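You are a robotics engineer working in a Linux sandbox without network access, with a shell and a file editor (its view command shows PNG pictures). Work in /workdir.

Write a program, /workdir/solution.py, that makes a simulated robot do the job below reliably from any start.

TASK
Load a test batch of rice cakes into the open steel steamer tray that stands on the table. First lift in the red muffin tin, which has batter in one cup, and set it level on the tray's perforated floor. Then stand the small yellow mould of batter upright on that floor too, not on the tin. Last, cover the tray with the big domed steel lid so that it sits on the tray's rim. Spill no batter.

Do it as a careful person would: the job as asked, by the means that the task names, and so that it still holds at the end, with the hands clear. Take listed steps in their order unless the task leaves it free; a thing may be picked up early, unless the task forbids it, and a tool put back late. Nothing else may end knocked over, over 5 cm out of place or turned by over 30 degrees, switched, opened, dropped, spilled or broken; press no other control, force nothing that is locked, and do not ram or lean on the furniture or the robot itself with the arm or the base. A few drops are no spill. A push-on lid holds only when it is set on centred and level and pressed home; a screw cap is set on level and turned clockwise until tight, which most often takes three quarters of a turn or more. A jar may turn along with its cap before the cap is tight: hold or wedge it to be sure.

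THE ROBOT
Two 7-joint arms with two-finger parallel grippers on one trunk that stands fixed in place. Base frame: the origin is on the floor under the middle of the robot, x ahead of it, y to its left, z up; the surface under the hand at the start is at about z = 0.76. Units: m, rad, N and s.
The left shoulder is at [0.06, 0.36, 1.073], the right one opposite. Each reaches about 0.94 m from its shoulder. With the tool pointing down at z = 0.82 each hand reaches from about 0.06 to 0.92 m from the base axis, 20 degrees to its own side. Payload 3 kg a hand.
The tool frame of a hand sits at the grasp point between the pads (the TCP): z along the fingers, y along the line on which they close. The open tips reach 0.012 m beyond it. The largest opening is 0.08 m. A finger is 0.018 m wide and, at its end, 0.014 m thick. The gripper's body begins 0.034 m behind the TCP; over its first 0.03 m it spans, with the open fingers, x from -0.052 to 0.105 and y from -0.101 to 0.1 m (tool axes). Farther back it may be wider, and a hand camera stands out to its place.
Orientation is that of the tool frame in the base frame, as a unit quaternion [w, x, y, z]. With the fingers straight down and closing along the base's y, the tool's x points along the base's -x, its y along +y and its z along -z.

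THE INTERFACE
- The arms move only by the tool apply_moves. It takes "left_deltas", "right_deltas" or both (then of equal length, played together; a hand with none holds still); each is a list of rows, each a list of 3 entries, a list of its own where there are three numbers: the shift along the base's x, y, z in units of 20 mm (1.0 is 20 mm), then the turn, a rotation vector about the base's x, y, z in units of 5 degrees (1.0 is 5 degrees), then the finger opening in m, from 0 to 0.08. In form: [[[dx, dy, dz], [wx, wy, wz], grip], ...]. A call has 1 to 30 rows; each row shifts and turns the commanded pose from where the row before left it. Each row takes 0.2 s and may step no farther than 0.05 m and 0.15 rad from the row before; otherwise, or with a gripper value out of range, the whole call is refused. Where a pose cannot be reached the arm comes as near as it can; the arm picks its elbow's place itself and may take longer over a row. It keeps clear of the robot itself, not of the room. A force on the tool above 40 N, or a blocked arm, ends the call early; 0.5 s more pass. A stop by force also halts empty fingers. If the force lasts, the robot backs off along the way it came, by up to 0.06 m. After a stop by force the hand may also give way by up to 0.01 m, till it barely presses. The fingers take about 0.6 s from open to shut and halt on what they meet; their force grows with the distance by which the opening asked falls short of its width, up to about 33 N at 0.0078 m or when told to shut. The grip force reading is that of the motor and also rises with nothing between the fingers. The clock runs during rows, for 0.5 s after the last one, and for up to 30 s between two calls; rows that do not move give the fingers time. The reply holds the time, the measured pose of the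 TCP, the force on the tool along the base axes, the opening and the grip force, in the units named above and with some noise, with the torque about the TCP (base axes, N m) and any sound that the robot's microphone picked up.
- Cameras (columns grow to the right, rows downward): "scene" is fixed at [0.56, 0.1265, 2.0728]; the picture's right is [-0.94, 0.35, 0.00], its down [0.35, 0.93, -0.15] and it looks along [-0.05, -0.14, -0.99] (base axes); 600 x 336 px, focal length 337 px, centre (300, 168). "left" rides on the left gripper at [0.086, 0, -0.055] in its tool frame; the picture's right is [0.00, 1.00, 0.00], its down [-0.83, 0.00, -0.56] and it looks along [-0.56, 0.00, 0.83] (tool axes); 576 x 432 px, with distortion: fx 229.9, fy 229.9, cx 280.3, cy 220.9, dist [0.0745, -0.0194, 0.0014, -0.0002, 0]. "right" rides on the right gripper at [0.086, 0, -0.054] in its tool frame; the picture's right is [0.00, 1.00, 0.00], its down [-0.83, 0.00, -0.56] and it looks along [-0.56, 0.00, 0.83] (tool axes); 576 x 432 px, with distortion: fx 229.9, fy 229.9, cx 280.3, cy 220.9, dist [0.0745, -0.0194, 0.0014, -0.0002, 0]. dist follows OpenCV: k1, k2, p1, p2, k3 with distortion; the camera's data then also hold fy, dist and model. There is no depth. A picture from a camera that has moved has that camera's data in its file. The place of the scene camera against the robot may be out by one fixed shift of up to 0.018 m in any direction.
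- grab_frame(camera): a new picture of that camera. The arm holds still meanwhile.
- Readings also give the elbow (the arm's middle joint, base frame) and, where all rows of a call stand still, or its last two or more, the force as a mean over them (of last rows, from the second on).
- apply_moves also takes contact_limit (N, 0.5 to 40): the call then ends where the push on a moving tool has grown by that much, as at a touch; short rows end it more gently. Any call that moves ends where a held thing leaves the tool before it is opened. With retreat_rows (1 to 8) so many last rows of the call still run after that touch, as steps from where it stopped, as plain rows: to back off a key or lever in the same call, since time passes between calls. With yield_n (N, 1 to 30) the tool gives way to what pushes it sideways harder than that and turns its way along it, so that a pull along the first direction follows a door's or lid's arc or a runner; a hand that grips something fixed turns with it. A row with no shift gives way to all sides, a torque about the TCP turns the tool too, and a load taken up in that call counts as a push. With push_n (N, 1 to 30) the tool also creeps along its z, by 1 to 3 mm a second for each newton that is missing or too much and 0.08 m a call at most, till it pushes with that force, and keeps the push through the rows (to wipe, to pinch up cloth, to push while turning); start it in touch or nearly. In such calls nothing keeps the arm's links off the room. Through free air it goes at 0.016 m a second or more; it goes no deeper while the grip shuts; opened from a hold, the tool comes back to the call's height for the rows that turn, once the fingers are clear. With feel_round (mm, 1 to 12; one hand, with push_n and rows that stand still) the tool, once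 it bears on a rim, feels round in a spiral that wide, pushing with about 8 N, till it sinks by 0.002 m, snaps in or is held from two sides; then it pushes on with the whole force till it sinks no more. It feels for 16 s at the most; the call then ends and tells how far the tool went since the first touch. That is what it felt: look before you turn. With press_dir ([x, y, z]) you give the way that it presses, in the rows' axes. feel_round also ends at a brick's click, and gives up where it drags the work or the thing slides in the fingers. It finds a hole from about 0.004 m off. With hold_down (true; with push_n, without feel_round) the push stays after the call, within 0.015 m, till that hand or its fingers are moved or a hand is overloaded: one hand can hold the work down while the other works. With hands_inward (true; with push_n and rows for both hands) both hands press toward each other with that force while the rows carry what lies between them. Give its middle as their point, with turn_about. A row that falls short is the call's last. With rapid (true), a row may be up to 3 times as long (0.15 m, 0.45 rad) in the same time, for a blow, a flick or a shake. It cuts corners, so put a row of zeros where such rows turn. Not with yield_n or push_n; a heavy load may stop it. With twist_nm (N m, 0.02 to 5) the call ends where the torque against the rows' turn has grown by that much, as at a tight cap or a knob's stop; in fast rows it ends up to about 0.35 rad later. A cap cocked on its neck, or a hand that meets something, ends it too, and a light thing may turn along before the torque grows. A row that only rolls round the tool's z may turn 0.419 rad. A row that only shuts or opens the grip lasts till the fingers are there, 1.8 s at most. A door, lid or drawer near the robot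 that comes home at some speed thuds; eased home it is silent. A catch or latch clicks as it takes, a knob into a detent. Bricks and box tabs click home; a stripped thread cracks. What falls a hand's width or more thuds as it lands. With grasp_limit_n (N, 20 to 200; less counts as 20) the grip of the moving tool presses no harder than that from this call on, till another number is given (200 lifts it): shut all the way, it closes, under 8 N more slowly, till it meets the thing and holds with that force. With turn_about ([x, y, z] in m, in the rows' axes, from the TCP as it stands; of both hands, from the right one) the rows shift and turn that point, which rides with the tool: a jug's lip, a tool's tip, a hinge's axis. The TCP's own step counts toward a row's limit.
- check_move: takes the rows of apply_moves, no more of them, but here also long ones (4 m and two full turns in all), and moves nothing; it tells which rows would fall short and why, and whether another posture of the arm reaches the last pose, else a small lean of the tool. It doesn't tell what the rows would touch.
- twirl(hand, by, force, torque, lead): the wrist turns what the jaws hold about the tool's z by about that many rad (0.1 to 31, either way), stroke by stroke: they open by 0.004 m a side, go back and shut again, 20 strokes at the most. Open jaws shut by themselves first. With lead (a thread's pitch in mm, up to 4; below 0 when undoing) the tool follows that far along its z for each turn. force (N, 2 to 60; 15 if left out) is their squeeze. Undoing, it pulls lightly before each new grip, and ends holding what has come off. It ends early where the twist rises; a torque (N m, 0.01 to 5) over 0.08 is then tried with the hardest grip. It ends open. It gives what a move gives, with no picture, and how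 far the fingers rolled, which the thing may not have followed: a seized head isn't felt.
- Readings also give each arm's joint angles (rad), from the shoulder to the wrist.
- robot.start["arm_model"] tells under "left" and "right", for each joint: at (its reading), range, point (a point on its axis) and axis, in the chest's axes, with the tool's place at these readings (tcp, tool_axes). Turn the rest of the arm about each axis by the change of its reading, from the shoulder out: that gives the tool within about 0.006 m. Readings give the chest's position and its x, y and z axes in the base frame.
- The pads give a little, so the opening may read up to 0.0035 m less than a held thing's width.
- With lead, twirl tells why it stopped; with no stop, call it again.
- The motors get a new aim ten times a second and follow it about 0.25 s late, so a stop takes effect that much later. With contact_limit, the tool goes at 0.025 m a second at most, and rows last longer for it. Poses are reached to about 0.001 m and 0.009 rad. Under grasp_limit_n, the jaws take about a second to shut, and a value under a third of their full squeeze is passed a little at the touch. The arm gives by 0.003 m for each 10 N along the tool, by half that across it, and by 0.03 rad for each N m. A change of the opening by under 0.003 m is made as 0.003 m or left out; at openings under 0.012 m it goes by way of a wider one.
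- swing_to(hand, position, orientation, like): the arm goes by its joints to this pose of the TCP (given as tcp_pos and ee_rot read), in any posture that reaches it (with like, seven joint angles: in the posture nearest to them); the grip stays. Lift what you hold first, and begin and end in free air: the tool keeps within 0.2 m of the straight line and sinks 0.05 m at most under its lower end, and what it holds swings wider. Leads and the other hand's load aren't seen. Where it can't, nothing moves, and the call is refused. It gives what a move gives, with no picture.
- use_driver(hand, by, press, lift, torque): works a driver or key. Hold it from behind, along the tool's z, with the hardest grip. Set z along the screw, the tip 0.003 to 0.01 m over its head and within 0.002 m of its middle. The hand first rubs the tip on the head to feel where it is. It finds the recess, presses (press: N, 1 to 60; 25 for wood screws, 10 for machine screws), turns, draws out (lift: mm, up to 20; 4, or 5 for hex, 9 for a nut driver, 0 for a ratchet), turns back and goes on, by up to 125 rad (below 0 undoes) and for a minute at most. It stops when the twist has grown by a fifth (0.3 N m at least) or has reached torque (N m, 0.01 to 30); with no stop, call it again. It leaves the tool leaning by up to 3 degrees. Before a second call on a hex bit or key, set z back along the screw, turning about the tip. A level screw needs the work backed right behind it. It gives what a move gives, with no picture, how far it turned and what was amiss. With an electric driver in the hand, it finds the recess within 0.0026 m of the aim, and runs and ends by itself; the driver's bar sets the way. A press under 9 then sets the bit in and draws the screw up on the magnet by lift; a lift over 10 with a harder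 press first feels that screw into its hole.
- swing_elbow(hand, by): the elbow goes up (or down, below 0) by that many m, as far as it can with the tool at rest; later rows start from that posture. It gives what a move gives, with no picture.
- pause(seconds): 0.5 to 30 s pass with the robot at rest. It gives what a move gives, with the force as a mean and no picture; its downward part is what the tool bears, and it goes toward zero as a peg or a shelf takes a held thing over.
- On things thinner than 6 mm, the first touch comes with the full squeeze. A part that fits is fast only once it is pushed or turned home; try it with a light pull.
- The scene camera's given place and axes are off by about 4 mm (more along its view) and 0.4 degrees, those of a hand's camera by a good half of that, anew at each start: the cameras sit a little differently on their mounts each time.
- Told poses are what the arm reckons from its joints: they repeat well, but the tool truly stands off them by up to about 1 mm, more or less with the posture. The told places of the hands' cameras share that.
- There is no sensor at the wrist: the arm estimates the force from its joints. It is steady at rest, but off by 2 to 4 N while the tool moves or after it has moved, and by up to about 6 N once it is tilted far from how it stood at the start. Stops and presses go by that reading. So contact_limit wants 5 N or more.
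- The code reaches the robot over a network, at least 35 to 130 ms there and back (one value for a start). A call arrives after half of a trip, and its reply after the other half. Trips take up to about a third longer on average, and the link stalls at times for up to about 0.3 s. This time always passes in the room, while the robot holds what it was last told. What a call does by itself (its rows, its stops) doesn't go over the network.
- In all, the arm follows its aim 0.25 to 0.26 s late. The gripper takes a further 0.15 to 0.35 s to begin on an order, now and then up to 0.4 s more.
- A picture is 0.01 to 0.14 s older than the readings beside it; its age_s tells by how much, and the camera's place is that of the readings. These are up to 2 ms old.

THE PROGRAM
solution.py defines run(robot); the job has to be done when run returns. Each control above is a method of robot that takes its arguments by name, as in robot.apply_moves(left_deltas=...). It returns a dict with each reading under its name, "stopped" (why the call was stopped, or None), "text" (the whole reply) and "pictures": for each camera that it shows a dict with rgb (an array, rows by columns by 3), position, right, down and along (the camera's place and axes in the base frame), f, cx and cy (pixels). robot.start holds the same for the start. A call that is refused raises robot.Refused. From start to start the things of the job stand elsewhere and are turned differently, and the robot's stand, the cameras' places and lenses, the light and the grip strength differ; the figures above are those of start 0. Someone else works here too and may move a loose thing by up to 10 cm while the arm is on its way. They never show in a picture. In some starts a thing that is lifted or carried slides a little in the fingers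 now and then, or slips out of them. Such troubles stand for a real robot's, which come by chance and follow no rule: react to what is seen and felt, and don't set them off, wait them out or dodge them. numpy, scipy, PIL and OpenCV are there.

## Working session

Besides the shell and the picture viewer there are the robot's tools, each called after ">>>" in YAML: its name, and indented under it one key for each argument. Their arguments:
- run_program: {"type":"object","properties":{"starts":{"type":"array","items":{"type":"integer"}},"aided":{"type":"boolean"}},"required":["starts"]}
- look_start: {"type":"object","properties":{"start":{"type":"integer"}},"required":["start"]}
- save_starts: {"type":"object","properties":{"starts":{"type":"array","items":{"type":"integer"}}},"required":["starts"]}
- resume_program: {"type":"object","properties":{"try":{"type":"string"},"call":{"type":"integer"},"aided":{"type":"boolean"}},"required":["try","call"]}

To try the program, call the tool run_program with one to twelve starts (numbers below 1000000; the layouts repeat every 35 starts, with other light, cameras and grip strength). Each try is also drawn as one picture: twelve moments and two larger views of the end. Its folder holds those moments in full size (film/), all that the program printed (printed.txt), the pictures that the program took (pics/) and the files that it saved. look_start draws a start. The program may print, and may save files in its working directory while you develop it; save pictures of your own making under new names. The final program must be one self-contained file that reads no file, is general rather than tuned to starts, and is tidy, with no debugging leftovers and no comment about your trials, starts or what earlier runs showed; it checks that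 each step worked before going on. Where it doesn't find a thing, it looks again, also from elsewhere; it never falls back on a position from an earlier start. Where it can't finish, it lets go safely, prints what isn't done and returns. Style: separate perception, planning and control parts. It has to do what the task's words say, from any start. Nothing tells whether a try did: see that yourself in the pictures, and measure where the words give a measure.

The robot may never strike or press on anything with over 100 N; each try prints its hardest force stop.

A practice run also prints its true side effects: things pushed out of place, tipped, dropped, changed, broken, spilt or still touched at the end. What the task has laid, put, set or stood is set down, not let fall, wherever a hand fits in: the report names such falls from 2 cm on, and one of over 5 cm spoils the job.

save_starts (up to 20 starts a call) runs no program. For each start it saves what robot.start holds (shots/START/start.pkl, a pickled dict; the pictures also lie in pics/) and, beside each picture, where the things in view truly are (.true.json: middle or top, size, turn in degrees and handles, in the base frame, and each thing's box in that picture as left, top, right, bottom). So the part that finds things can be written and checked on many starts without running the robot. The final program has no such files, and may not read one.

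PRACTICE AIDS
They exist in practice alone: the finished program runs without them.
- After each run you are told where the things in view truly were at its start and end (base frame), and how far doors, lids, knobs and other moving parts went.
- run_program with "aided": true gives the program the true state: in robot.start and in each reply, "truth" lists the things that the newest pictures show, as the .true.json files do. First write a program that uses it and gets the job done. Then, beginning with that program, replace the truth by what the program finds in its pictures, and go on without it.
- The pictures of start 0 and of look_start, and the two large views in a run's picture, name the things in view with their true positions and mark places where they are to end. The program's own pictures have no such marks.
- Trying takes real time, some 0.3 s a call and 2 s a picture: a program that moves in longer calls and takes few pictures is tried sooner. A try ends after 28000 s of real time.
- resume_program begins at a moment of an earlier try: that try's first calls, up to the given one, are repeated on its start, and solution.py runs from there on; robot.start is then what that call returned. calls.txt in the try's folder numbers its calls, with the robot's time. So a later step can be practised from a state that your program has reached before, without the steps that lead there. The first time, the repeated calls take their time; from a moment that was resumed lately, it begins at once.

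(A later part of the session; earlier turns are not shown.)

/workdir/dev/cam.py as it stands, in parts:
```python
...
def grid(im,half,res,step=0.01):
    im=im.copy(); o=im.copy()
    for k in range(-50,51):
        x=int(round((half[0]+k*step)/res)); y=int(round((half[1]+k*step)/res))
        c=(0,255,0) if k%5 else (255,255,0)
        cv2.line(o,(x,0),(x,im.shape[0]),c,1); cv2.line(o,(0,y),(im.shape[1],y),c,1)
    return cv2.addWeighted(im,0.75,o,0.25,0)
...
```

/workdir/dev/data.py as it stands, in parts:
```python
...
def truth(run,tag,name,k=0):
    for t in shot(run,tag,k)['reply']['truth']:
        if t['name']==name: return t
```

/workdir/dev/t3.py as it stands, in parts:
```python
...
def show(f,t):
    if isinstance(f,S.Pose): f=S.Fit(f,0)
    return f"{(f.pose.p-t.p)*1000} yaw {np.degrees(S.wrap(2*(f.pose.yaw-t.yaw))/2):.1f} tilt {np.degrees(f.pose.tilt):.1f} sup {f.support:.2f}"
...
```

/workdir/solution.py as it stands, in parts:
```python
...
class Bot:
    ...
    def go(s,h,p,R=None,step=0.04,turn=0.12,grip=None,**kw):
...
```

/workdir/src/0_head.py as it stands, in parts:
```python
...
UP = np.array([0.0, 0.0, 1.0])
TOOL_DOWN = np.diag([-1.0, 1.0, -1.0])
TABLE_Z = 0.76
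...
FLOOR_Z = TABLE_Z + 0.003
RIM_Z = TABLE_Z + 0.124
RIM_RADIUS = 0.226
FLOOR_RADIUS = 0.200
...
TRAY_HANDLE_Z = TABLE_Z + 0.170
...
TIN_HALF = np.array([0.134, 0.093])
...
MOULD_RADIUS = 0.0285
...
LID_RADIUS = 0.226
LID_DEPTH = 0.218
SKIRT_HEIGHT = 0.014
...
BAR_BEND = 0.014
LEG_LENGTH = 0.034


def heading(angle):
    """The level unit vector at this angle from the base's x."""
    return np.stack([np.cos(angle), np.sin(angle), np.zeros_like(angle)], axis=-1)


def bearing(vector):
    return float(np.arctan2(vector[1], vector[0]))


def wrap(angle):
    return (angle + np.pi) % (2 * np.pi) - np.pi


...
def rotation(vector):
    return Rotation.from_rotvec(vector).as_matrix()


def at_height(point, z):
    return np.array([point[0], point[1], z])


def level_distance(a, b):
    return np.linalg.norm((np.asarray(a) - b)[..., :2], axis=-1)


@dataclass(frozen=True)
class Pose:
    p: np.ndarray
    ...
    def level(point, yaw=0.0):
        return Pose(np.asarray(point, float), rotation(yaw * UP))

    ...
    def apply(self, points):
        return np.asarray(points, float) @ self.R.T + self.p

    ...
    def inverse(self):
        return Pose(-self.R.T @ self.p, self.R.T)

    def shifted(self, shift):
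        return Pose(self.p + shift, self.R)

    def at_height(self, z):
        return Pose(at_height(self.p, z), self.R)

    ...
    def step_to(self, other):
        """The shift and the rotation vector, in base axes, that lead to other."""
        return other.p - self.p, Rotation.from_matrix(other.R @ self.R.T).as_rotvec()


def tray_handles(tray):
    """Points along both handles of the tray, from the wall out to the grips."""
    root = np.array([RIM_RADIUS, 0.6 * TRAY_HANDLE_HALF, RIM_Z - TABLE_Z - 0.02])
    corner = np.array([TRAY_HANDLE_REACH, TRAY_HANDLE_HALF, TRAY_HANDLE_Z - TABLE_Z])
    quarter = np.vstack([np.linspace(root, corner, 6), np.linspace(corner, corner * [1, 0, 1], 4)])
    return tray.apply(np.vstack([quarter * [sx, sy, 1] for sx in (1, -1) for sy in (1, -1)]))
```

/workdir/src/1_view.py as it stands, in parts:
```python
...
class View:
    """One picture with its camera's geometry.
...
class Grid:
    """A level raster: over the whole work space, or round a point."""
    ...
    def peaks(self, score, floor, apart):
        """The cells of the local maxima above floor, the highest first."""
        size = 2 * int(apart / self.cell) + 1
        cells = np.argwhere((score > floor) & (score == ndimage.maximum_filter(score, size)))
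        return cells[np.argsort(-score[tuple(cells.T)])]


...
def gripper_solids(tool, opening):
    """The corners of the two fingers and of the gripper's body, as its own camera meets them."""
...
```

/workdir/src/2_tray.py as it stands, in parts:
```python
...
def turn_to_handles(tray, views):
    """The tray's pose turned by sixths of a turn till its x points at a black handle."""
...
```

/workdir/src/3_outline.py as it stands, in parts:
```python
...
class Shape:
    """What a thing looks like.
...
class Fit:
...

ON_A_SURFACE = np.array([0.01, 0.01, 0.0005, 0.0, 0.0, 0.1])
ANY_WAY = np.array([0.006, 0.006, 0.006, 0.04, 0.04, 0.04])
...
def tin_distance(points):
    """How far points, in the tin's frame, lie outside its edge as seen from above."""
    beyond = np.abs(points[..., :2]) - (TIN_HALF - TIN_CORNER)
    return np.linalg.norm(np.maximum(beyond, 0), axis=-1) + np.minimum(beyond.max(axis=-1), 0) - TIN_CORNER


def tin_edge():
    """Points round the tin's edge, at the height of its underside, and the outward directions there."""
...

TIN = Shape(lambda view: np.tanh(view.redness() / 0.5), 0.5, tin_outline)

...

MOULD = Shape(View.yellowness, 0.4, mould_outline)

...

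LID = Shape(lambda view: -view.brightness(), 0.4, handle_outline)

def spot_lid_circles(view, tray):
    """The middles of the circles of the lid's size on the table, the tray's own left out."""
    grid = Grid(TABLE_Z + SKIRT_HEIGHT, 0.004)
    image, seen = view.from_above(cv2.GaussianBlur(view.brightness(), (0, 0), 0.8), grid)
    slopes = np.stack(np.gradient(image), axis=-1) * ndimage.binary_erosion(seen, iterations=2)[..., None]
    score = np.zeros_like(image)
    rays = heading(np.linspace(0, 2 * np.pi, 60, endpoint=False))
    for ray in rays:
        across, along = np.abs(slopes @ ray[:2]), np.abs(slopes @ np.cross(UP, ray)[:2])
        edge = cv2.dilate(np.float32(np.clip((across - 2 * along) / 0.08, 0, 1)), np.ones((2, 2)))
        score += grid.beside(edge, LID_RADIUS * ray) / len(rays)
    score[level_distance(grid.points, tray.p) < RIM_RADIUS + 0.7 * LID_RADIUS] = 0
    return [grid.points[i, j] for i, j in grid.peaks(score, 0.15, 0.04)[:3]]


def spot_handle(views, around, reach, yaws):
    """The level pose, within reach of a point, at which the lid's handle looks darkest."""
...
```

```bash
cd /workdir && python - <<'EOF'
t=open('src/3_outline.py').read()
t=t.replace('''    return [grid.points[i, j] for i, j in grid.peaks(score, 0.15, 0.04)[:3]]
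''','''    return [Fit(Pose.level(grid.points[i, j]), score[i, j]) for i, j in grid.peaks(score, 0.15, 0.04)[:3]]
''').replace('"""The middles of the circles of the lid\'s size on the table, the tray\'s own left out."""','"""Circles of the lid\'s size on the table, the tray\'s own left out."""')
t+='''def spot_lid(view, tray):
    """The rough pose of the lid on the table: a circle with the handle over its middle."""
    options = []
    for circle in spot_lid_circles(view, tray):
        handle = spot_handle([view], at_height(circle.pose.p, LID_ON_TABLE_Z), 0.03, np.radians(np.arange(0, 180, 7.5)))
        if handle.support > 0.15:
            options.append(Fit(handle.pose, circle.support + handle.support))
    return max(options, key=lambda fit: fit.support).pose if options else None


def measure_lid(views, guess, freedom, reach):
    """The lid's pose from close views of its handle, if that lies within reach of the guess."""
    rough = spot_handle(views, guess.p, reach, guess.yaw + np.radians(np.arange(-20, 21, 5)))
    fit = fit_outline(LID, rough.pose, views, freedom)
    return fit.pose if fit.support > 0.65 else None


def find_dish(dish, view, tray, near=None):
    """The pose of the tin or the mould, on the table or on the tray's floor."""
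    fits = []
    for rough in dish.spot(view, TABLE_Z):
        if near is None or level_distance(rough.p, near.p) < 0.2:
            rough = rough.at_height(FLOOR_Z if in_tray(rough, tray) else TABLE_Z)
            fits.append(fit_outline(dish.shape, rough, [view], ON_A_SURFACE))
    best = max(fits, key=lambda fit: fit.support, default=None)
    return best.pose if best and best.support > 0.8 else None


'''
t=t.replace('ON_A_SURFACE = np.array([0.01, 0.01, 0.0005, 0.0, 0.0, 0.1])','ON_A_SURFACE = np.array([0.01, 0.01, 0.0003, 0.0, 0.0, 0.1])')
t=t.replace('TIN = Shape(','TIN_SHAPE = Shape(').replace('MOULD = Shape(','MOULD_SHAPE = Shape(').replace('LID = Shape(','LID_SHAPE = Shape(').replace('fit_outline(LID,','fit_outline(LID_SHAPE,')
open('src/3_outline.py','w').write(t)
h=open('src/0_head.py').read()
h=h.replace('LEG_LENGTH = 0.034\n','LEG_LENGTH = 0.034\nLID_ON_TABLE_Z = TABLE_Z + LID_DEPTH\nLID_SEATED_Z = RIM_Z - SKIRT_HEIGHT + LID_DEPTH\n')
h=h.replace('''def tray_handles(tray):''','''def in_tray(pose, tray):
    return level_distance(pose.p, tray.p) < RIM_RADIUS


def tray_handles(tray):''')
open('src/0_head.py','w').write(h)
EOF
cat > src/4_plan.py <<'EOF'
# ----------------------------------------------------------------------------
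# Planning
# ----------------------------------------------------------------------------

SHOULDERS = {"left": np.array([0.06, 0.36, 1.073]), "right": np.array([0.06, -0.36, 1.073])}
OUTWARD = {"left": 1, "right": -1}
CAMERA_IN_TOOL = np.array([0.086, 0.0, -0.054])
EASY_REACH = 0.78
HOVER_Z = 1.01
LID_LEAN = np.radians(45)
LID_HOVER_Z = LID_SEATED_Z + SKIRT_HEIGHT + 0.013
LID_CARRY_Z = TRAY_HANDLE_Z + 0.035 + LID_DEPTH


def tool_pose(point, yaw, lean=0.0):
    """The tool pointing down, its camera behind it as seen along yaw, its tips leaning ahead."""
    return Pose(np.asarray(point, float), rotation(yaw * UP) @ rotation([0, -lean, 0]) @ TOOL_DOWN)


def tool_yaw(pose):
    """The tool's yaw, counted so that it never jumps within the wrist's range."""
    middle = np.radians(30)
    return wrap(bearing(pose.R[:, 1]) - np.pi / 2 - middle) + middle


def camera_at(point, yaw, lean=0.0):
    tool = tool_pose(point, yaw, lean)
    return tool.shifted(-tool.R @ CAMERA_IN_TOOL)


def straight_path(start, end, count):
    """Poses from start to end in equal steps, turning the way the wrist can."""
    swing = tool_yaw(end) - tool_yaw(start)
    rest = Rotation.from_matrix((rotation(swing * UP) @ start.R).T @ end.R).as_rotvec()
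    return [Pose(start.p + s * (end.p - start.p), rotation(s * swing * UP) @ start.R @ rotation(s * rest))
            for s in np.linspace(0, 1, count + 1)]


def toward_tray(side, tray):
    return bearing(tray.p - SHOULDERS[side])


# --- Where to look from ---

def survey_poses(side):
    """Poses from which a hand's camera overlooks its half of the table and more."""
    out = OUTWARD[side]
    return [camera_at([0.36, 0.23 * out, 1.25], 0.0, np.radians(-19)),
            camera_at([0.52, 0.36 * out, 1.28], np.radians(-35 * out), np.radians(-25)),
            camera_at([0.40, 0.45 * out, 1.25], np.radians(-70 * out), np.radians(-15))]


def watch_pose(side, tray):
    """Out of the other hand's way, with the tray's floor in view."""
    yaw = toward_tray(side, tray) - OUTWARD[side] * np.radians(45)
    return camera_at(at_height(tray.p, 1.25) - 0.42 * heading(yaw), yaw)


def calibration_poses(side, tray):
    """Close views of the tray's floor from different directions."""
    ahead = toward_tray(side, tray)
    if side == "left":
        return [camera_at(at_height(tray.p, 1.15) - 0.27 * heading(ahead), ahead), watch_pose(side, tray)]
    return [camera_at(at_height(tray.p, 1.09) - 0.15 * heading(yaw) - 0.03 * heading(ahead), yaw)
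            for yaw in ahead + np.radians([-50, 70])]


def broadside_pose(tray):
    """The right hand's camera looks across the lid's handle, past the left hand, over the tray."""
    yaw = toward_tray("left", tray) + np.radians(100)
    return camera_at(at_height(tray.p, LID_HOVER_Z + 0.05) - 0.29 * heading(yaw), yaw, np.radians(42))


def handle_view_poses(grasp):
    """To either side behind the grasp, where the bar and both legs of the handle show."""
    back = grasp.shifted(0.07 * UP - 0.06 * heading(tool_yaw(grasp)))
    return [back.shifted(aside * grasp.R[:, 1]) for aside in (0.11, -0.11)]


# --- The tin and the mould ---

@dataclass(frozen=True)
class Transfer:
    """The tool's poses for taking a dish and for setting it down, and the dish's pose after that."""
    side: str
    grasp: Pose
    release: Pose
    goal: Pose
    carry_z: float

    def waypoints(self):
        return [self.grasp.at_height(HOVER_Z), self.grasp, self.grasp.at_height(self.carry_z),
                self.release.at_height(self.carry_z), self.release]


def hand_clearance(tool, tray, lid):
    """The level gap between the gripper's body and the tray's wall, its handles or the lid."""
    body = tool.apply([(x, y, 0) for x in np.linspace(-0.052, 0.105, 7) for y in np.linspace(-0.1, 0.1, 9)])
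    beyond_wall = level_distance(body, tray.p) - RIM_RADIUS
    if in_tray(tool, tray):
        return np.min(-beyond_wall)
    return min(beyond_wall.min(), level_distance(body, lid.p).min() - LID_RADIUS,
               level_distance(body[:, None], tray_handles(tray)).min() - 0.02)


def carry_height(dish, grasp, release, tray, lid):
    """Just over the tray's rim, unless the way passes a handle or the lid."""
    way = np.linspace(grasp.p, release.p, 20)
    top = RIM_Z
    if level_distance(way[:, None], tray_handles(tray)).min() < dish.radius + 0.025:
        top = TRAY_HANDLE_Z + 0.008
    if level_distance(way, lid.p).min() < dish.radius + 0.16:
        top = max(top, LID_ON_TABLE_Z - 0.04)
    return top + dish.grip_height + 0.032


def drawn_into_reach(side, point, along, most):
    """The point slid along a direction, by no more than most, till the hand reaches it with ease."""
    options = point + np.outer(np.linspace(-most, most, 15), along)
    excess = np.maximum(level_distance(options, SHOULDERS[side]) - EASY_REACH, 0)
    return options[np.argmin(excess + 0.01 * level_distance(options, point))]


def tin_goal(side, tray, places):
    """Across the tray and off its middle, which leaves room for the mould on the left."""
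    left = tray.R[:, 0] * np.sign(tray.R[1, 0])
    along = np.cross(left, UP)
    point = drawn_into_reach(side, at_height(tray.p, FLOOR_Z) - 0.033 * left, along, 0.028)
    return Pose.level(point, bearing(along))


def mould_goal(side, tray, places):
    """Beside the tin, on the side with more room, with yaw pointing away from the tray's middle."""
    tin = places["tin"]
    aside = tin.R[:, 1] * np.sign(tin.R[:, 1] @ (tray.p - tin.p))
    out = (tin.p - tray.p) @ aside + TIN_HALF[1] + 0.02 + MOULD_RADIUS
    point = drawn_into_reach(side, at_height(tray.p, FLOOR_Z) + out * aside, tin.R[:, 0], 0.05)
    return Pose.level(point, bearing(point - tray.p))


def tin_is_placed(tin, tray, places):
    edge = tin.apply(tin_edge()[0])
    room = FLOOR_RADIUS - TIN_HALF[1] + abs((tin.p - tray.p) @ tin.R[:, 1])
    return level_distance(edge, tray.p).max() < FLOOR_RADIUS and room > 2 * MOULD_RADIUS + 0.06


def mould_is_placed(mould, tray, places):
    gap = tin_distance(places["tin"].inverse().apply(mould.p)) - MOULD_RADIUS
    return gap > 0.004 and level_distance(mould.p, tray.p) < FLOOR_RADIUS - MOULD_RADIUS - 0.02


@dataclass(frozen=True)
class Dish:
    """A thing that is gripped from above at its middle and set on the tray's floor."""
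    name: str
    shape: Shape
    spot: Callable
    goal: Callable
    is_placed: Callable
    radius: float
    symmetry: int           # the number of yaws at which it can be gripped
    grip_height: float      # of the TCP over its underside
    opening: float
    held_widths: tuple
    last_look: tuple        # how far behind and above the grasp the last picture is taken


# The fingers go into the tin's two empty middle cups and pinch the web between them.
TIN = Dish("tin", TIN_SHAPE, spot_tin, tin_goal, tin_is_placed, radius=0.15, symmetry=2,
           grip_height=0.019, opening=0.058, held_widths=(0.015, 0.036), last_look=(0.045, 0.09))
MOULD = Dish("mould", MOULD_SHAPE, spot_mould, mould_goal, mould_is_placed, radius=MOULD_RADIUS, symmetry=24,
             grip_height=0.020, opening=0.08, held_widths=(0.045, 0.062), last_look=(0.0, 0.06))


def plan_transfers(dish, pose, tray, places):
    """The ways to move a dish to its goal, the best first: clear of things, with little turning."""
    options = []
    for side in ("right", "left"):
        goal = dish.goal(side, tray, places)
        release = tool_pose(goal.p + dish.grip_height * UP, goal.yaw)
        point = pose.p + dish.grip_height * UP
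        for k in range(dish.symmetry):
            grasp = tool_pose(point, pose.yaw + 2 * np.pi * k / dish.symmetry)
            if not np.radians(-100) < tool_yaw(grasp) - bearing(point - SHOULDERS[side]) < np.radians(130):
                continue
            cramped = max(0.045 - hand_clearance(grasp, tray, places["lid"]), 0)
            too_near = level_distance(point, SHOULDERS[side]) < 0.285
            cost = 100 * cramped + abs(tool_yaw(grasp) - tool_yaw(release)) + 2 * (side == "left") + 4 * too_near
            height = carry_height(dish, grasp, release, tray, places["lid"])
            options.append((cost, Transfer(side, grasp, release, goal, height)))
    return [transfer for _, transfer in sorted(options, key=lambda option: option[0])]


# --- The lid ---

def lid_grasp(lid, tray):
    """The fingers pinch the middle of the bar, leaning along it toward the tray, for reach."""
    ahead = toward_tray("left", tray) - np.radians(15)
    return tool_pose(lid.p, ahead + wrap(2 * (lid.yaw - ahead)) / 2, LID_LEAN)


def lid_escape(lid, tray):
    """The least level shift that takes the lid out from under the tray's handles."""
    places = Grid(lid.p[2], 0.005, lid.p, 0.16).points.reshape(-1, 3)
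    lack = sum(np.maximum(LID_RADIUS + need - distance, 0) for need, distance in (
        (0.03, level_distance(places[:, None], tray_handles(tray)).min(axis=1)),
        (RIM_RADIUS + 0.01, level_distance(places, tray.p)),
        (0.16, level_distance(places, SHOULDERS["left"]))))
    return places[np.argmin(10 * lack + level_distance(places, lid.p))] - lid.p


def skirt_middle(lid):
    return lid.apply([0, 0, -LID_DEPTH])


def lid_is_seated(lid, tray):
    """With its skirt resting on the rim instead of inside it, the lid stands higher and askew."""
    return (abs(lid.p[2] - LID_SEATED_Z) < 0.003 and lid.tilt < np.radians(1.6)
            and level_distance(lid.p, tray.p) < 0.011)


EOF
cat > src/5_control.py <<'EOF'
# ----------------------------------------------------------------------------
# Control
# ----------------------------------------------------------------------------

class Setback(Exception):
    """A step did not work; it may be tried again."""


@dataclass(frozen=True)
class Pace:
    """The longest shift and turn of one row."""
    shift: float
    turn: float


FREE = Pace(0.04, 0.12)
NEAR = Pace(0.02, 0.08)
CARRY = Pace(0.017, 0.06)
FEEL = Pace(0.004, 0.02)
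ROWS_A_CALL = 30


class Arms:
    """Both arms, with the readings that they share."""

    def __init__(self, robot):
        self.robot = robot
        self.readings = robot.start
        self.by_side = {side: Arm(self, side) for side in SHOULDERS}

    def __getitem__(self, side):
        return self.by_side[side]

    def other(self, side):
        return self["left" if side == "right" else "right"]

    def call(self, control, **arguments):
        try:
            self.readings = getattr(self.robot, control)(**arguments)
        except self.robot.Refused as refusal:
            raise Setback(f"the robot refused a move: {refusal}") from refusal
        return self.readings["stopped"]


class Arm:
    def __init__(self, arms, side):
        self.arms = arms
        self.side = side
        self.opening = 0.08
        self.mount_error = np.zeros(6)
        self.first_joints = list(self.reading("joint angles"))

    def reading(self, name):
        return self.arms.readings[f"{self.side}_{name}"]

    @property
    def pose(self):
        w, x, y, z = self.reading("ee_rot")
        return Pose(np.array(self.reading("tcp_pos"), float), Rotation.from_quat([x, y, z, w]).as_matrix())

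    @property
    def width(self):
        return self.reading("grip_width")

    @property
    def is_holding(self):
        return self.opening == 0 and self.width > 0.006

    def solids(self):
        return gripper_solids(self.pose, self.width)

    def look(self, hidden=None):
        picture = self.arms.robot.grab_frame(camera=self.side)["pictures"][self.side]
        return View(self.side, picture, self.mount_error, self.solids() if hidden is None else hidden)

    def rows(self, poses):
        steps = [start.step_to(end) for start, end in zip(poses, poses[1:])]
        return [[(shift / 0.02).tolist(), (turn / np.radians(5)).tolist(), self.opening] for shift, turn in steps]

    def can_follow(self, waypoints):
        poses = [self.pose]
        for waypoint in waypoints:
            poses += straight_path(poses[-1], waypoint, 3)[1:]
        reply = self.arms.robot.check_move(**{f"{self.side}_deltas": self.rows(poses)})
        return "fall short" not in reply["text"]

    def drive(self, target, pace, **options):
        """Moves straight toward the target; gives the reason if the move was stopped."""
        shift, turn = self.pose.step_to(target)
        turning = np.linalg.norm(turn) + abs(tool_yaw(target) - tool_yaw(self.pose) - turn[2])
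        count = int(max(np.linalg.norm(shift) / pace.shift, turning / pace.turn)) + 1
        rows = self.rows(straight_path(self.pose, target, count))
        for first in range(0, count, ROWS_A_CALL):
            stop = self.arms.call("apply_moves", **{f"{self.side}_deltas": rows[first:first + ROWS_A_CALL]}, **options)
            if stop:
                return stop
        return None

    def move(self, target, pace=FREE, within=0.005):
        """Moves to the target, and checks that it got there with what it held."""
        held = self.is_holding
        for _ in range(2):
            stop = self.drive(target, pace)
            if held and not self.is_holding:
                raise Setback("it slipped out of the fingers")
            if stop:
                raise Setback(f"the {self.side} arm was stopped: {stop}")
            shift, turn = self.pose.step_to(target)
            if np.linalg.norm(shift) < within and np.linalg.norm(turn) < 6 * within:
                return
        raise Setback(f"the {self.side} arm fell short")

    def view_from(self, pose):
        """A picture from about this pose; the camera's true place comes with it."""
        self.move(pose, within=0.08)
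        return self.look()

    def feel(self, shift, force):
        """Shifts slowly and stops at a touch; tells whether there was one."""
        held = self.is_holding
        stop = self.drive(self.pose.shifted(shift), FEEL, contact_limit=force)
        if held and not self.is_holding:
            raise Setback("it slipped out of the fingers")
        return stop is not None

    def lower_to_rest(self, expected_z, force):
        """Lowers what is held till it stands; a touch that comes early has to come again."""
        for _ in range(4):
            start_z = self.pose.p[2]
            if not self.feel((expected_z - 0.012 - start_z) * UP, force):
                raise Setback("nothing bore it where it was to be set down")
            if self.pose.p[2] < expected_z + 0.004 or start_z - self.pose.p[2] < 0.003:
                break
        return self.pose.p[2] - expected_z

    def set_grip(self, opening):
        self.opening = opening
        self.arms.call("apply_moves", **{f"{self.side}_deltas": self.rows([self.pose] * 2)})

    def grip(self, least, most):
        self.set_grip(0.0)
        if not least < self.width < most:
            raise Setback(f"the fingers shut to {self.width:.3f} m, which is not the grip that was planned")

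    def unwind(self):
        """Swings the empty hand, high over the table, into the posture that the arm began in."""
        pose = tool_pose(SHOULDERS[self.side] + [0.42, 0, 0.14], 0.0)
        self.move(self.pose.at_height(pose.p[2]), within=0.08)
        x, y, z, w = Rotation.from_matrix(pose.R).as_quat()
        self.arms.call("swing_to", hand=self.side, position=pose.p.tolist(), orientation=[w, x, y, z],
                       like=self.first_joints)


EOF
cat > src/6_job.py <<'EOF'
# ----------------------------------------------------------------------------
# The job
# ----------------------------------------------------------------------------

ATTEMPTS = 6


class Job:
    def __init__(self, robot):
        self.arms = Arms(robot)
        self.tray = None
        self.places = {}
        self.lid_aim = np.zeros(3)

    def steps(self):
        return [("finding the tray and the lid", self.survey),
                ("setting the tin on the tray's floor", lambda: self.load(TIN)),
                ("standing the mould on the tray's floor", lambda: self.load(MOULD)),
                ("covering the tray with the lid", self.cover)]

    # --- Looking ---

    def search(self, name, find, first_side):
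        """Looks over the table from one place after another till find gives something."""
        sides = (first_side, self.arms.other(first_side).side)
        for k in range(len(survey_poses(first_side))):
            for side in sides:
                found = find(self.arms[side].view_from(survey_poses(side)[k]))
                if found is not None:
                    return found
        raise Setback(f"the {name} is nowhere to be seen")

    def survey(self):
        """Measures the tray, and with its lattice of holes the hand cameras' errors."""
        rough = self.search("tray", find_tray, "right").pose
        sightings = []
        for side in ("right", "left"):
            arm = self.arms[side]
            sightings += filter(None, [find_tray(arm.view_from(pose)) for pose in calibration_poses(side, rough)])
            arm.move(watch_pose(side, rough), within=0.08)
        middle = np.median([sighting.pose.p for sighting in sightings] + [rough.p], axis=0)
        sightings = [sighting for sighting in sightings if level_distance(sighting.pose.p, middle) < 0.012]
        if len(sightings) < 3:
            raise Setback("the views of the tray do not agree")
        tray, mount_errors = calibrate(sightings)
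        for side, mount_error in mount_errors.items():
            self.arms[side].mount_error = mount_error
        self.tray = turn_to_handles(tray, [sighting.view for sighting in sightings])
        self.places["lid"] = self.search("lid", lambda view: spot_lid(view, self.tray), "left")
        return True

    def check_tray(self, arm):
        """Follows the tray, and what stands in it, if the watching arm sees that it has been moved."""
        sighting = find_tray(arm.view_from(watch_pose(arm.side, self.tray)))
        if sighting is None or len(sighting.holes) < 25 or level_distance(sighting.pose.p, self.tray.p) < 0.008:
            return
        moved = turn_to_handles(sighting.pose, [sighting.view])
        moved = Pose.level(moved.p, self.tray.yaw + wrap(2 * (moved.yaw - self.tray.yaw)) / 2)
        for name, pose in self.places.items():
            if in_tray(pose, self.tray):
                self.places[name] = moved @ self.tray.inverse() @ pose
        self.tray = moved

    # --- The tin and the mould ---

    def see(self, dish, arm):
        """Updates the dish's place from the arm's camera; gives how far that has shifted it."""
        before = self.places.pop(dish.name)
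        pose = find_dish(dish, arm.look(), self.tray, near=before)
        if pose is None:
            raise Setback(f"the {dish.name} is not where it was expected")
        self.places[dish.name] = pose
        return level_distance(pose.p, before.p)

    def plan(self, dish, side=None):
        transfers = [transfer for transfer in plan_transfers(dish, self.places[dish.name], self.tray, self.places)
                     if side in (None, transfer.side)]
        return transfers

    def load(self, dish):
        """One try at a dish, from wherever it stands; tells whether it then stands in its place."""
        if dish.name not in self.places:
            self.places[dish.name] = self.search(dish.name, lambda view: find_dish(dish, view, self.tray), "right")
        if dish.is_placed(self.places[dish.name], self.tray, self.places):
            return True
        transfer = self.choose_transfer(dish)
        arm = self.arms[transfer.side]
        transfer = self.pick(dish, arm, transfer)

        self.check_tray(self.arms.other(arm.side))
        transfer = self.replan(dish, transfer)
        arm.move(transfer.release.at_height(transfer.carry_z), CARRY)
        arm.move(transfer.release.shifted(0.024 * UP), CARRY, within=0.003)
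        if arm.lower_to_rest(transfer.release.p[2], 7) > 0.018:
            raise Setback(f"the {dish.name} came to rest too high")
        arm.set_grip(dish.opening)
        self.places[dish.name] = transfer.goal
        arm.move(arm.pose.at_height(HOVER_Z), NEAR)
        self.see(dish, arm)
        return dish.is_placed(self.places[dish.name], self.tray, self.places)

    def choose_transfer(self, dish):
        transfers = plan_transfers(dish, self.places[dish.name], self.tray, self.places)
        best = [transfer for side in SHOULDERS for transfer in [t for t in transfers if t.side == side][:2]]
        for transfer in sorted(best, key=transfers.index):
            self.arms.other(transfer.side).move(watch_pose(self.arms.other(transfer.side).side, self.tray), within=0.08)
            if self.arms[transfer.side].can_follow(transfer.waypoints()):
                return transfer
        raise Setback(f"the {dish.name} or its place in the tray is out of reach")

    def replan(self, dish, transfer):
        """The same way of moving the dish, brought up to what has been seen since."""
        transfers = plan_transfers(dish, self.places[dish.name], self.tray, self.places)
        return min((option for option in transfers if option.side == transfer.side),
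                   key=lambda option: abs(tool_yaw(option.grasp) - tool_yaw(transfer.grasp)))

    def pick(self, dish, arm, transfer):
        """Closes in on the dish, looking on the way in case it has been moved, and lifts it."""
        arm.opening = dish.opening
        behind, above = dish.last_look
        for offset, slack in ((0.03, HOVER_Z - transfer.grasp.p[2]), 0.03), ((behind, above), 0.012):
            arm.move(transfer.grasp.shifted(offset[1] * UP - offset[0] * heading(tool_yaw(transfer.grasp))))
            if self.see(dish, arm) > slack:
                raise Setback(f"the {dish.name} has been moved")
            transfer = self.replan(dish, transfer)
        arm.move(transfer.grasp.shifted(0.035 * UP), NEAR, within=0.003)
        if arm.feel(transfer.grasp.p - arm.pose.p, 8) and arm.pose.p[2] > transfer.grasp.p[2] + 0.004:
            raise Setback(f"the fingers met something on their way down to the {dish.name}")
        arm.grip(*dish.held_widths)
        self.came_from = arm.pose
        arm.move(transfer.grasp.at_height(transfer.carry_z), CARRY)
        return transfer

    # --- The lid ---

    def see_lid(self):
        """Measures the lid from both sides of its handle."""
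        arm, guess = self.arms["left"], self.places.pop("lid")
        views = [arm.view_from(pose) for pose in handle_view_poses(lid_grasp(guess, self.tray))]
        if in_tray(guess, self.tray):
            views.append(self.arms["right"].view_from(broadside_pose(self.tray)))
            lid = measure_lid(views, guess, ANY_WAY, 0.03)
        else:
            lid = measure_lid(views, guess, ON_A_SURFACE, 0.12)
        if lid is None:
            raise Setback("the lid's handle is not where it was expected")
        self.places["lid"] = lid
        return lid

    def see_held_lid(self):
        left, right = self.arms["left"], self.arms["right"]
        views = [left.look(hidden=()), right.look(right.solids() + left.solids()[:2])]
        fit = fit_outline(LID_SHAPE, Pose.level(left.pose.p, tool_yaw(left.pose)), views, ANY_WAY, (0.012, 0.006, 0.003, 0.002))
        return fit.pose if fit.support > 0.6 else Pose.level(left.pose.p, tool_yaw(left.pose))

    def cover(self):
        """One try at the lid, from wherever it lies; tells whether it then sits on the rim."""
        arm, watcher = self.arms["left"], self.arms["right"]
        arm.opening = 0.06
        if "lid" not in self.places:
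            self.places["lid"] = self.search("lid", lambda view: spot_lid(view, self.tray), "left")
        on_tray = in_tray(self.places["lid"], self.tray)
        if not on_tray:
            watcher.move(watch_pose("right", self.tray), within=0.08)
        lid = self.see_lid()
        if lid_is_seated(lid, self.tray):
            return True
        self.take_lid(arm, lid)
        if not on_tray:
            escape = lid_escape(lid, self.tray)
            arm.move(arm.pose.shifted(0.04 * UP), Pace(0.008, 0.02))
            arm.move(arm.pose.shifted(escape + 0.015 * UP), CARRY)
            arm.move(arm.pose.at_height(LID_CARRY_Z), CARRY)
            self.check_tray(watcher)
            over_tray = tool_pose(at_height(self.tray.p, LID_CARRY_Z), toward_tray("left", self.tray), LID_LEAN)
            arm.move(over_tray, CARRY)
        arm.move(arm.pose.at_height(LID_HOVER_Z + 0.008), CARRY)
        watcher.move(broadside_pose(self.tray), within=0.08)
        self.seat_lid(arm)
        return lid_is_seated(self.see_lid(), self.tray)

    def take_lid(self, arm, lid):
        grasp = lid_grasp(lid, self.tray)
        arm.move(grasp.shifted(-0.08 * grasp.R[:, 2]), NEAR)
        fit = fit_outline(LID_SHAPE, lid, [arm.look()], ON_A_SURFACE)
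        if fit.support < 0.6 or level_distance(fit.pose.p, lid.p) > 0.008:
            raise Setback("the lid has been moved")
        arm.move(grasp.shifted(-0.03 * grasp.R[:, 2]), NEAR, within=0.003)
        if arm.feel(grasp.p - arm.pose.p, 8) and np.linalg.norm(grasp.p - arm.pose.p) > 0.004:
            raise Setback("the fingers met something on their way to the lid's handle")
        arm.grip(0.008, 0.018)
        self.came_from = arm.pose

    def seat_lid(self, arm):
        """Centres the hanging lid's skirt over the rim, lowers it till it rests, and lets go."""
        for _ in range(3):
            lid = self.see_held_lid()
            miss = at_height(self.tray.p + self.lid_aim - skirt_middle(lid), 0)
            if np.linalg.norm(miss) < 0.0015:
                break
            arm.move(arm.pose.shifted(miss), FEEL)
        arm.lower_to_rest(arm.pose.p[2] + LID_SEATED_Z - lid.p[2], 9)
        self.places["lid"] = Pose.level(at_height(arm.pose.p, LID_SEATED_Z), lid.yaw)
        arm.set_grip(0.06)
        arm.move(arm.pose.shifted(-0.08 * arm.pose.R[:, 2]), NEAR)

    # --- After a setback, and at the end ---

    def free_hands(self):
        for arm in self.arms.by_side.values():
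            if arm.is_holding:
                arm.move(at_level := self.came_from.at_height(arm.pose.p[2]), CARRY)
                arm.feel(self.came_from.p - arm.pose.p - 0.01 * UP, 9)
            if arm.opening == 0:
                arm.set_grip(0.06)
            if arm.pose.p[2] < HOVER_Z:
                arm.move(arm.pose.at_height(HOVER_Z), NEAR, within=0.03)


def run(robot):
    job = Job(robot)
    steps = job.steps()
    for index, (name, step) in enumerate(steps):
        for _ in range(ATTEMPTS):
            try:
                if step():
                    break
            except Setback as setback:
                print(f"While {name}: {setback}.")
                job.free_hands()
        else:
            print("Not done: " + "; ".join(name for name, _ in steps[index:]) + ".")
            return
    print("Done: the tin and the mould stand in the tray, and the lid sits on its rim.")
EOF
cat > dev/debug.py <<'EOF'


# ======== DEBUG (not part of the final program) ========
import pickle as _pk, sys as _sys
_run=run
class _Spy:
    def __init__(s,r): s.r=r; s.start=r.start; s.Refused=r.Refused; s.n=0; s.truth={}; s.last=r.start; s.note(r.start)
    def note(s,rep):
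        for t in rep.get('truth') or []:
            key=(t.get('centre') or t.get('top'),t.get('tilt'),t.get('handles'))
            old=s.truth.get(t['name'])
            if old is None or old[0]!=key:
                s.truth[t['name']]=(key,t)
                if not t['name'].startswith('rim'): print('      TRUTH',t['name'][-5:],key,t['yaw'])
    def __getattr__(s,name):
        def f(**kw):
            rep=getattr(s.r,name)(**kw)
            if name=='grab_frame':
                s.n+=1; fr=_sys._getframe(1); tag=[]
                while fr and fr.f_code.co_name!='run': tag.append(fr.f_code.co_name); fr=fr.f_back
                tag='.'.join(t for t in tag[::-1] if t[0]!='<' and t not in('look','view_from'))
                print('   PIC',s.n,kw['camera'],tag); s.note(rep)
                _pk.dump(dict(tag=tag,cam=kw['camera'],last={k:v for k,v in s.last.items() if k not in('pictures','text','arm_model')},reply=rep,mounts={h:_JOB[0].arms[h].mount_error for h in SHOULDERS},tray=None if _JOB[0].tray is None else (_JOB[0].tray.p,_JOB[0].tray.R),truth={k:v[1] for k,v in s.truth.items()}),open(f'{s.n:02d}_{tag}.pkl','wb'))
            elif name=='check_move': print('   CHECK',list(kw),rep['text'][:200])
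            else:
                s.last=rep; h='left' if 'left_deltas' in kw or kw.get('hand')=='left' else 'right'
                print(f"   {rep['clock']:.1f} {h[0]} {name if name!='apply_moves' else len(kw[h+'_deltas'])}",rep[h+'_tcp_pos'],'w',rep[h+'_grip_width'],'F',rep[h+'_contact_force'],'q',np.round(rep[h+'_joint angles'],1).tolist(),(rep['stopped'] or '')[:90])
            return rep
        return f
_JOB=[]; _SPY=[]
_init=Job.__init__
def _ji(s,r): _init(s,r); _JOB.append(s)
Job.__init__=_ji
def _fmt(p,name):
    if p is None: return 'None'
    t=_SPY[0].truth.get(name); e=''
    if t:
        t=t[1]; q=np.array(t['handles'][0] if name=='steamer lid' else [*(t.get('centre') or t['top'])[:2],t['foot_top_z'][0] if 'foot_top_z' in t else 0.76]); e=f' ERR {np.round((p.p-q)*1000,1).tolist()}'
        if name=='steamer lid':
            sk=q+(np.array(t['centre'])-q)*0.218/0.1045; e+=f' skirtERR {np.round((skirt_middle(p)-sk)[:2]*1000,1).tolist()}'
    return f'{np.round(p.p,4).tolist()} yaw {np.degrees(p.yaw):.1f} tilt {np.degrees(p.tilt):.2f} up {np.round(np.degrees(p.R[:2,2]),2).tolist()}{e}'
_fo=fit_outline
def fit_outline(shape,guess,views,*a):
    f=_fo(shape,guess,views,*a); n={id(TIN_SHAPE):'spare muffin tin',id(MOULD_SHAPE):'puto mould',id(LID_SHAPE):'steamer lid'}[id(shape)]
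    print('      FIT',n[-5:],len(views),f'sup {f.support:.2f}',_fmt(f.pose,n)); return f
_ft=find_tray
def find_tray(v,*a):
    s=_ft(v,*a); print('      TRAY',s and len(s.holes),_fmt(s and s.pose,'upper steamer tray')); return s
_cal=calibrate
def calibrate(ss):
    t,m=_cal(ss); print('      CAL',_fmt(t,'upper steamer tray'),{k:np.round(v*1000,1).tolist() for k,v in m.items()}); return t,m
_sl=spot_lid
def spot_lid(v,t):
    p=_sl(v,t); print('      SPOTLID',_fmt(p,'steamer lid')); return p
def run(robot):
    _SPY.append(_Spy(robot)); _run(_SPY[0])
EOF
cat > build.sh <<'EOF'
#!/bin/bash
cd /workdir; if [ "$1" = debug ]; then cat src/[0-9]*.py dev/debug.py > solution.py; else cat src/[0-9]*.py > solution.py; fi; python -m py_compile solution.py && rm -rf __pycache__ && wc -l solution.py
EOF
chmod +x build.sh; sed -i 's/^@dataclass(frozen=True)\nclass Transfer/X/' src/4_plan.py; python - <<'EOF'
t=open('/workdir/src/4_plan.py').read()
t=t.replace('@dataclass(frozen=True)\nclass Transfer','@dataclass(frozen=True, eq=False)\nclass Transfer')
open('/workdir/src/4_plan.py','w').write(t)
EOF
./build.sh debug
```

```text
1277 solution.py
```

>>> run_program:
  starts: [5]
  aided: true

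```text
start 5: the program crashed; ended at 5 s after 4 calls; force stops 0; side effects: none; picture: runs/010_start5/film.png
truly, at the start (base frame, m): spare muffin tin middle [0.36, -0.33, 0.776], turned 0.0 degrees; upper steamer tray top [0.72, -0.15, 0.763], turned -70.0 degrees; puto mould middle [0.271, -0.101, 0.775], turned -1.0 degrees; steamer lid middle [0.47, 0.25, 0.874], turned -90.0 degrees; rim of the upper steamer tray top [0.72, -0.15, 0.866], turned -78.0 degrees; upper steamer tray middle [0.72, -0.15, 0.85], turned -70.0 degrees; sauce ladle middle [0.82, 0.34, 0.79], turned -6.0 degrees
truly, at the end (base frame, m): spare muffin tin middle [0.36, -0.33, 0.776], turned 0.0 degrees; upper steamer tray top [0.72, -0.15, 0.763], turned -70.0 degrees; puto mould middle [0.271, -0.101, 0.775], turned -1.0 degrees; steamer lid middle [0.47, 0.25, 0.874], turned -90.0 degrees; rim of the upper steamer tray top [0.72, -0.15, 0.866], turned -78.0 degrees; upper steamer tray middle [0.72, -0.15, 0.85], turned -70.0 degrees; sauce ladle middle [0.82, 0.34, 0.79], turned -6.0 degrees; anthurium leaf middle [1.021, -0.355, 0.998], turned to 0.0 degrees (shut -25.0, open 35.0)
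truly, parts that move: anthurium leaf turns from -25 (shut) to 35 (open) degrees: 0 at the start, 0 to 0 on the way, 0 at the end
      TRUTH n tin ([0.36, -0.33, 0.776], 0, None) 0.0
      TRUTH  tray ([0.72, -0.15, 0.763], None, None) -70.0
      TRUTH mould ([0.271, -0.101, 0.775], 0, None) -1.0
      TRUTH r lid ([0.47, 0.25, 0.874], 0, [[0.47, 0.25, 0.978]]) -90.0
      TRUTH  tray ([0.72, -0.15, 0.85], 0, [[0.815, -0.412, 0.93], [0.625, 0.112, 0.93]]) -70.0
      TRUTH ladle ([0.82, 0.34, 0.79], 0, [[0.782, 0.345, 0.779]]) -6.0
   1.3 r 3 [0.4238, -0.2294, 1.1708] w 0.0801 F [-0.3, -1.5, 0.2] q [0.1, -0.3, 0.1, 2.1, 0.1, 1.7, 0.2] 
   PIC 1 right survey.search
      TRUTH  tray ([0.72, -0.15, 0.763], None, None) -70.0
      TRUTH  tray ([0.72, -0.15, 0.85], 0, [[0.815, -0.412, 0.93], [0.625, 0.112, 0.93]]) -70.0
      TRAY 85 [0.7184, -0.151, 0.76] yaw -10.0 tilt 0.00 up [0.0, 0.0] ERR [-1.6, -1.0, -0.0]
   4.5 r 7 [0.636, -0.1257, 1.0357] w 0.0801 F [-0.7, -0.2, -0.5] q [0.2, 0.3, 0.2, 1.8, -0.1, 1.1, 1.0] 
   PIC 2 right survey
      TRUTH  tray ([0.72, -0.15, 0.763], None, None) -70.0
      TRUTH  tray ([0.72, -0.15, 0.85], 0, [[0.815, -0.412, 0.93], [0.625, 0.112, 0.93]]) -70.0
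Traceback (most recent call last):
  File "solution.py", line 1277, in run
    _SPY.append(_Spy(robot)); _run(_SPY[0])
                              ~~~~^^^^^^^^^
  File "solution.py", line 1213, in run
    if step():
       ~~~~^^
  File "solution.py", line 1026, in survey
    sightings += filter(None, [find_tray(arm.view_from(pose)) for pose in calibration_poses(side, rough)])
                                         ~~~~~~~~~~~~~^^^^^^
  File "solution.py", line 950, in view_from
    return self.look()
           ~~~~~~~~~^^
  File "solution.py", line 907, in look
    picture = self.arms.robot.grab_frame(camera=self.side)["pictures"][self.side]
              ~~~~~~~~~~~~~~~~~~~~~~~~~~^^^^^^^^^^^^^^^^^^
  File "solution.py", line 1243, in f
    print('   PIC',s.n,kw['camera'],tag); s.note(rep)
                                          ~~~~~~^^^^^
  File "solution.py", line 1235, in note
    if not t['name'].startswith('rim'): print('      TRUTH',t['name'][-5:],key,t['yaw'])
                                                                               ~^^^^^^^
KeyError: 'yaw'
```

```bash
cd /workdir && python - <<'EOF'
t=open('dev/debug.py').read()
t=t.replace("""            key=(t.get""","""            if t['name'] not in('spare muffin tin','puto mould','steamer lid','upper steamer tray') or (t['name'].startswith('upper') and 'top' not in t):
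                if t['name'] not in s.seen: s.seen.add(t['name']); print('      OTHER',t)
                continue
            key=(t.get""").replace("s.n=0;","s.n=0; s.seen=set();").replace("if not t['name'].startswith('rim'): print(","print(")
open('dev/debug.py','w').write(t)
EOF
./build.sh debug
```

```text
1280 solution.py
```

>>> run_program:
  starts: [5]
  aided: true

```text
start 5: the program ran to its end; ended at 176 s after 103 calls; force stops 0; side effects: none; picture: runs/011_start5/film.png
truly, at the start (base frame, m): spare muffin tin middle [0.36, -0.33, 0.776], turned 0.0 degrees; upper steamer tray top [0.72, -0.15, 0.763], turned -70.0 degrees; puto mould middle [0.271, -0.101, 0.775], turned -1.0 degrees; steamer lid middle [0.47, 0.25, 0.874], turned -90.0 degrees; rim of the upper steamer tray top [0.72, -0.15, 0.866], turned -78.0 degrees; upper steamer tray middle [0.72, -0.15, 0.85], turned -70.0 degrees; sauce ladle middle [0.82, 0.34, 0.79], turned -6.0 degrees
truly, at the end (base frame, m): steamer lid middle [0.722, -0.156, 0.984], turned -38.0 degrees; upper steamer tray middle [0.72, -0.15, 0.85], turned -70.0 degrees; anthurium leaf middle [0.912, -0.504, 1.012], turned to 0.1 degrees (shut -25.0, open 35.0); anthurium flower middle [1.035, -0.428, 1.143], turned to -0.0 degrees (shut -25.0, open 35.0); anthurium flower middle [0.976, -0.557, 1.108], turned to 0.0 degrees (shut -25.0, open 35.0); anthurium leaf middle [1.021, -0.355, 0.998], turned to 0.0 degrees (shut -25.0, open 35.0); anthurium leaf middle [1.062, -0.387, 1.096], turned to 0.0 degrees (shut -25.0, open 35.0)
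truly, parts that move: anthurium leaf turns from -25 (shut) to 35 (open) degrees: 0.1 at the start, 0.1 to 0.1 on the way, 0.1 at the end; anthurium leaf turns from -25 (shut) to 35 (open) degrees: 0 at the start, 0 to 0 on the way, 0 at the end; anthurium leaf turns from -25 (shut) to 35 (open) degrees: 0 at the start, 0 to 0 on the way, 0 at the end; anthurium flower turns from -25 (shut) to 35 (open) degrees: -0 at the start, -0 to -0 on the way, -0 at the end; anthurium leaf turns from -25 (shut) to 35 (open) degrees: 0.1 at the start, 0.1 to 0.1 on the way, 0.1 at the end; anthurium leaf turns from -25 (shut) to 35 (open) degrees: 0.1 at the start, 0.1 to 0.1 on the way, 0.1 at the end; anthurium flower turns from -25 (shut) to 35 (open) degrees: 0 at the start, 0 to 0 on the way, 0 at the end; anthurium leaf turns from -25 (shut) to 35 (open) degrees: 0.1 at the start, 0.1 to 0.1 on the way, 0.1 at the end
1.4, -0.2, 0.4, 0.1] 
   159.9 r 7 [0.631, -0.319, 1.1828] w 0.0801 F [1.8, 1.0, -2.1] q [-0.3, -0.1, 0.2, 2.1, 0.8, 1.1, -1.6] 
   PIC 24 left cover.seat_lid.see_held_lid
      TRUTH r lid ([0.721, -0.151, 1.019], 0, [[0.721, -0.151, 1.124]]) -38.0
   PIC 25 right cover.seat_lid.see_held_lid
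      FIT r lid 2 sup 0.91 [0.7222, -0.1484, 1.1231] yaw -33.3 tilt 2.01 up [0.52, -1.94] ERR [1.2, 2.6, -0.9] skirtERR [-0.8, 10.0]
   161.9 l 3 [0.7186, -0.1597, 1.1221] w 0.0136 F [-1.5, -0.2, -5.7] q [0.5, 0.6, 0.2, 1.4, -0.2, 0.4, 0.1] 
   PIC 26 left cover.seat_lid.see_held_lid
      TRUTH r lid ([0.72, -0.16, 1.019], 0, [[0.72, -0.16, 1.123]]) -38.0
   PIC 27 right cover.seat_lid.see_held_lid
      TRUTH r lid ([0.72, -0.16, 1.019], 0, [[0.72, -0.16, 1.124]]) -38.0
      FIT r lid 2 sup 0.92 [0.7207, -0.1576, 1.1228] yaw -33.8 tilt 0.98 up [0.74, -0.64] ERR [0.7, 2.4, -1.2] skirtERR [-2.1, 4.8]
   163.8 l 2 [0.7206, -0.1543, 1.1225] w 0.0136 F [-1.7, -0.7, -6.0] q [0.5, 0.6, 0.2, 1.4, -0.2, 0.4, 0.1] 
   PIC 28 left cover.seat_lid.see_held_lid
      TRUTH r lid ([0.722, -0.155, 1.019], 0, [[0.722, -0.155, 1.123]]) -38.0
   PIC 29 right cover.seat_lid.see_held_lid
      TRUTH r lid ([0.722, -0.155, 1.019], 0, [[0.722, -0.155, 1.124]]) -38.0
      FIT r lid 2 sup 0.92 [0.7226, -0.1526, 1.123] yaw -34.0 tilt 1.20 up [1.06, -0.57] ERR [0.6, 2.4, -1.0] skirtERR [-3.4, 4.5]
   167.7 l 12 [0.7203, -0.1548, 1.0869] w 0.0136 F [-2.8, 0.3, -6.2] q [0.5, 0.6, 0.1, 1.4, -0.2, 0.3, 0.1] stopped in row 12 (left hand): the force on the tool changed by as much as was asked; the 
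   169.3 l 1 [0.7206, -0.1544, 1.0868] w 0.0602 F [-2.5, 0.4, -0.3] q [0.5, 0.6, 0.1, 1.4, -0.2, 0.3, 0.1] 
   170.9 l 5 [0.6758, -0.1197, 1.143] w 0.0602 F [-0.5, 0.0, -0.1] q [0.5, 0.4, 0.2, 1.7, -0.2, 0.3, 0.1] 
   172.2 l 3 [0.7319, -0.0303, 1.1582] w 0.0602 F [-2.6, -0.2, 0.9] q [0.3, 0.4, 0.2, 1.7, -0.0, 0.3, -0.1] 
   PIC 30 left cover.see_lid
      TRUTH r lid ([0.722, -0.156, 0.984], 0, [[0.722, -0.156, 1.088]]) -38.0
   174.4 l 6 [0.6086, -0.2121, 1.1581] w 0.0602 F [-0.7, 0.3, -1.2] q [0.8, 0.4, 0.0, 1.6, -0.4, 0.4, 0.5] 
   PIC 31 left cover.see_lid
   175.3 r 1 [0.6315, -0.318, 1.1828] w 0.0801 F [1.8, 0.8, -1.8] q [-0.3, -0.1, 0.2, 2.1, 0.8, 1.1, -1.6] 
   PIC 32 right cover.see_lid
      FIT r lid 3 sup 1.00 [0.7208, -0.1548, 1.0871] yaw -37.6 tilt 0.17 up [0.08, -0.15] ERR [-1.2, 1.2, -0.9] skirtERR [-1.5, 1.7]
Done: the tin and the mould stand in the tray, and the lid sits on its rim.
```

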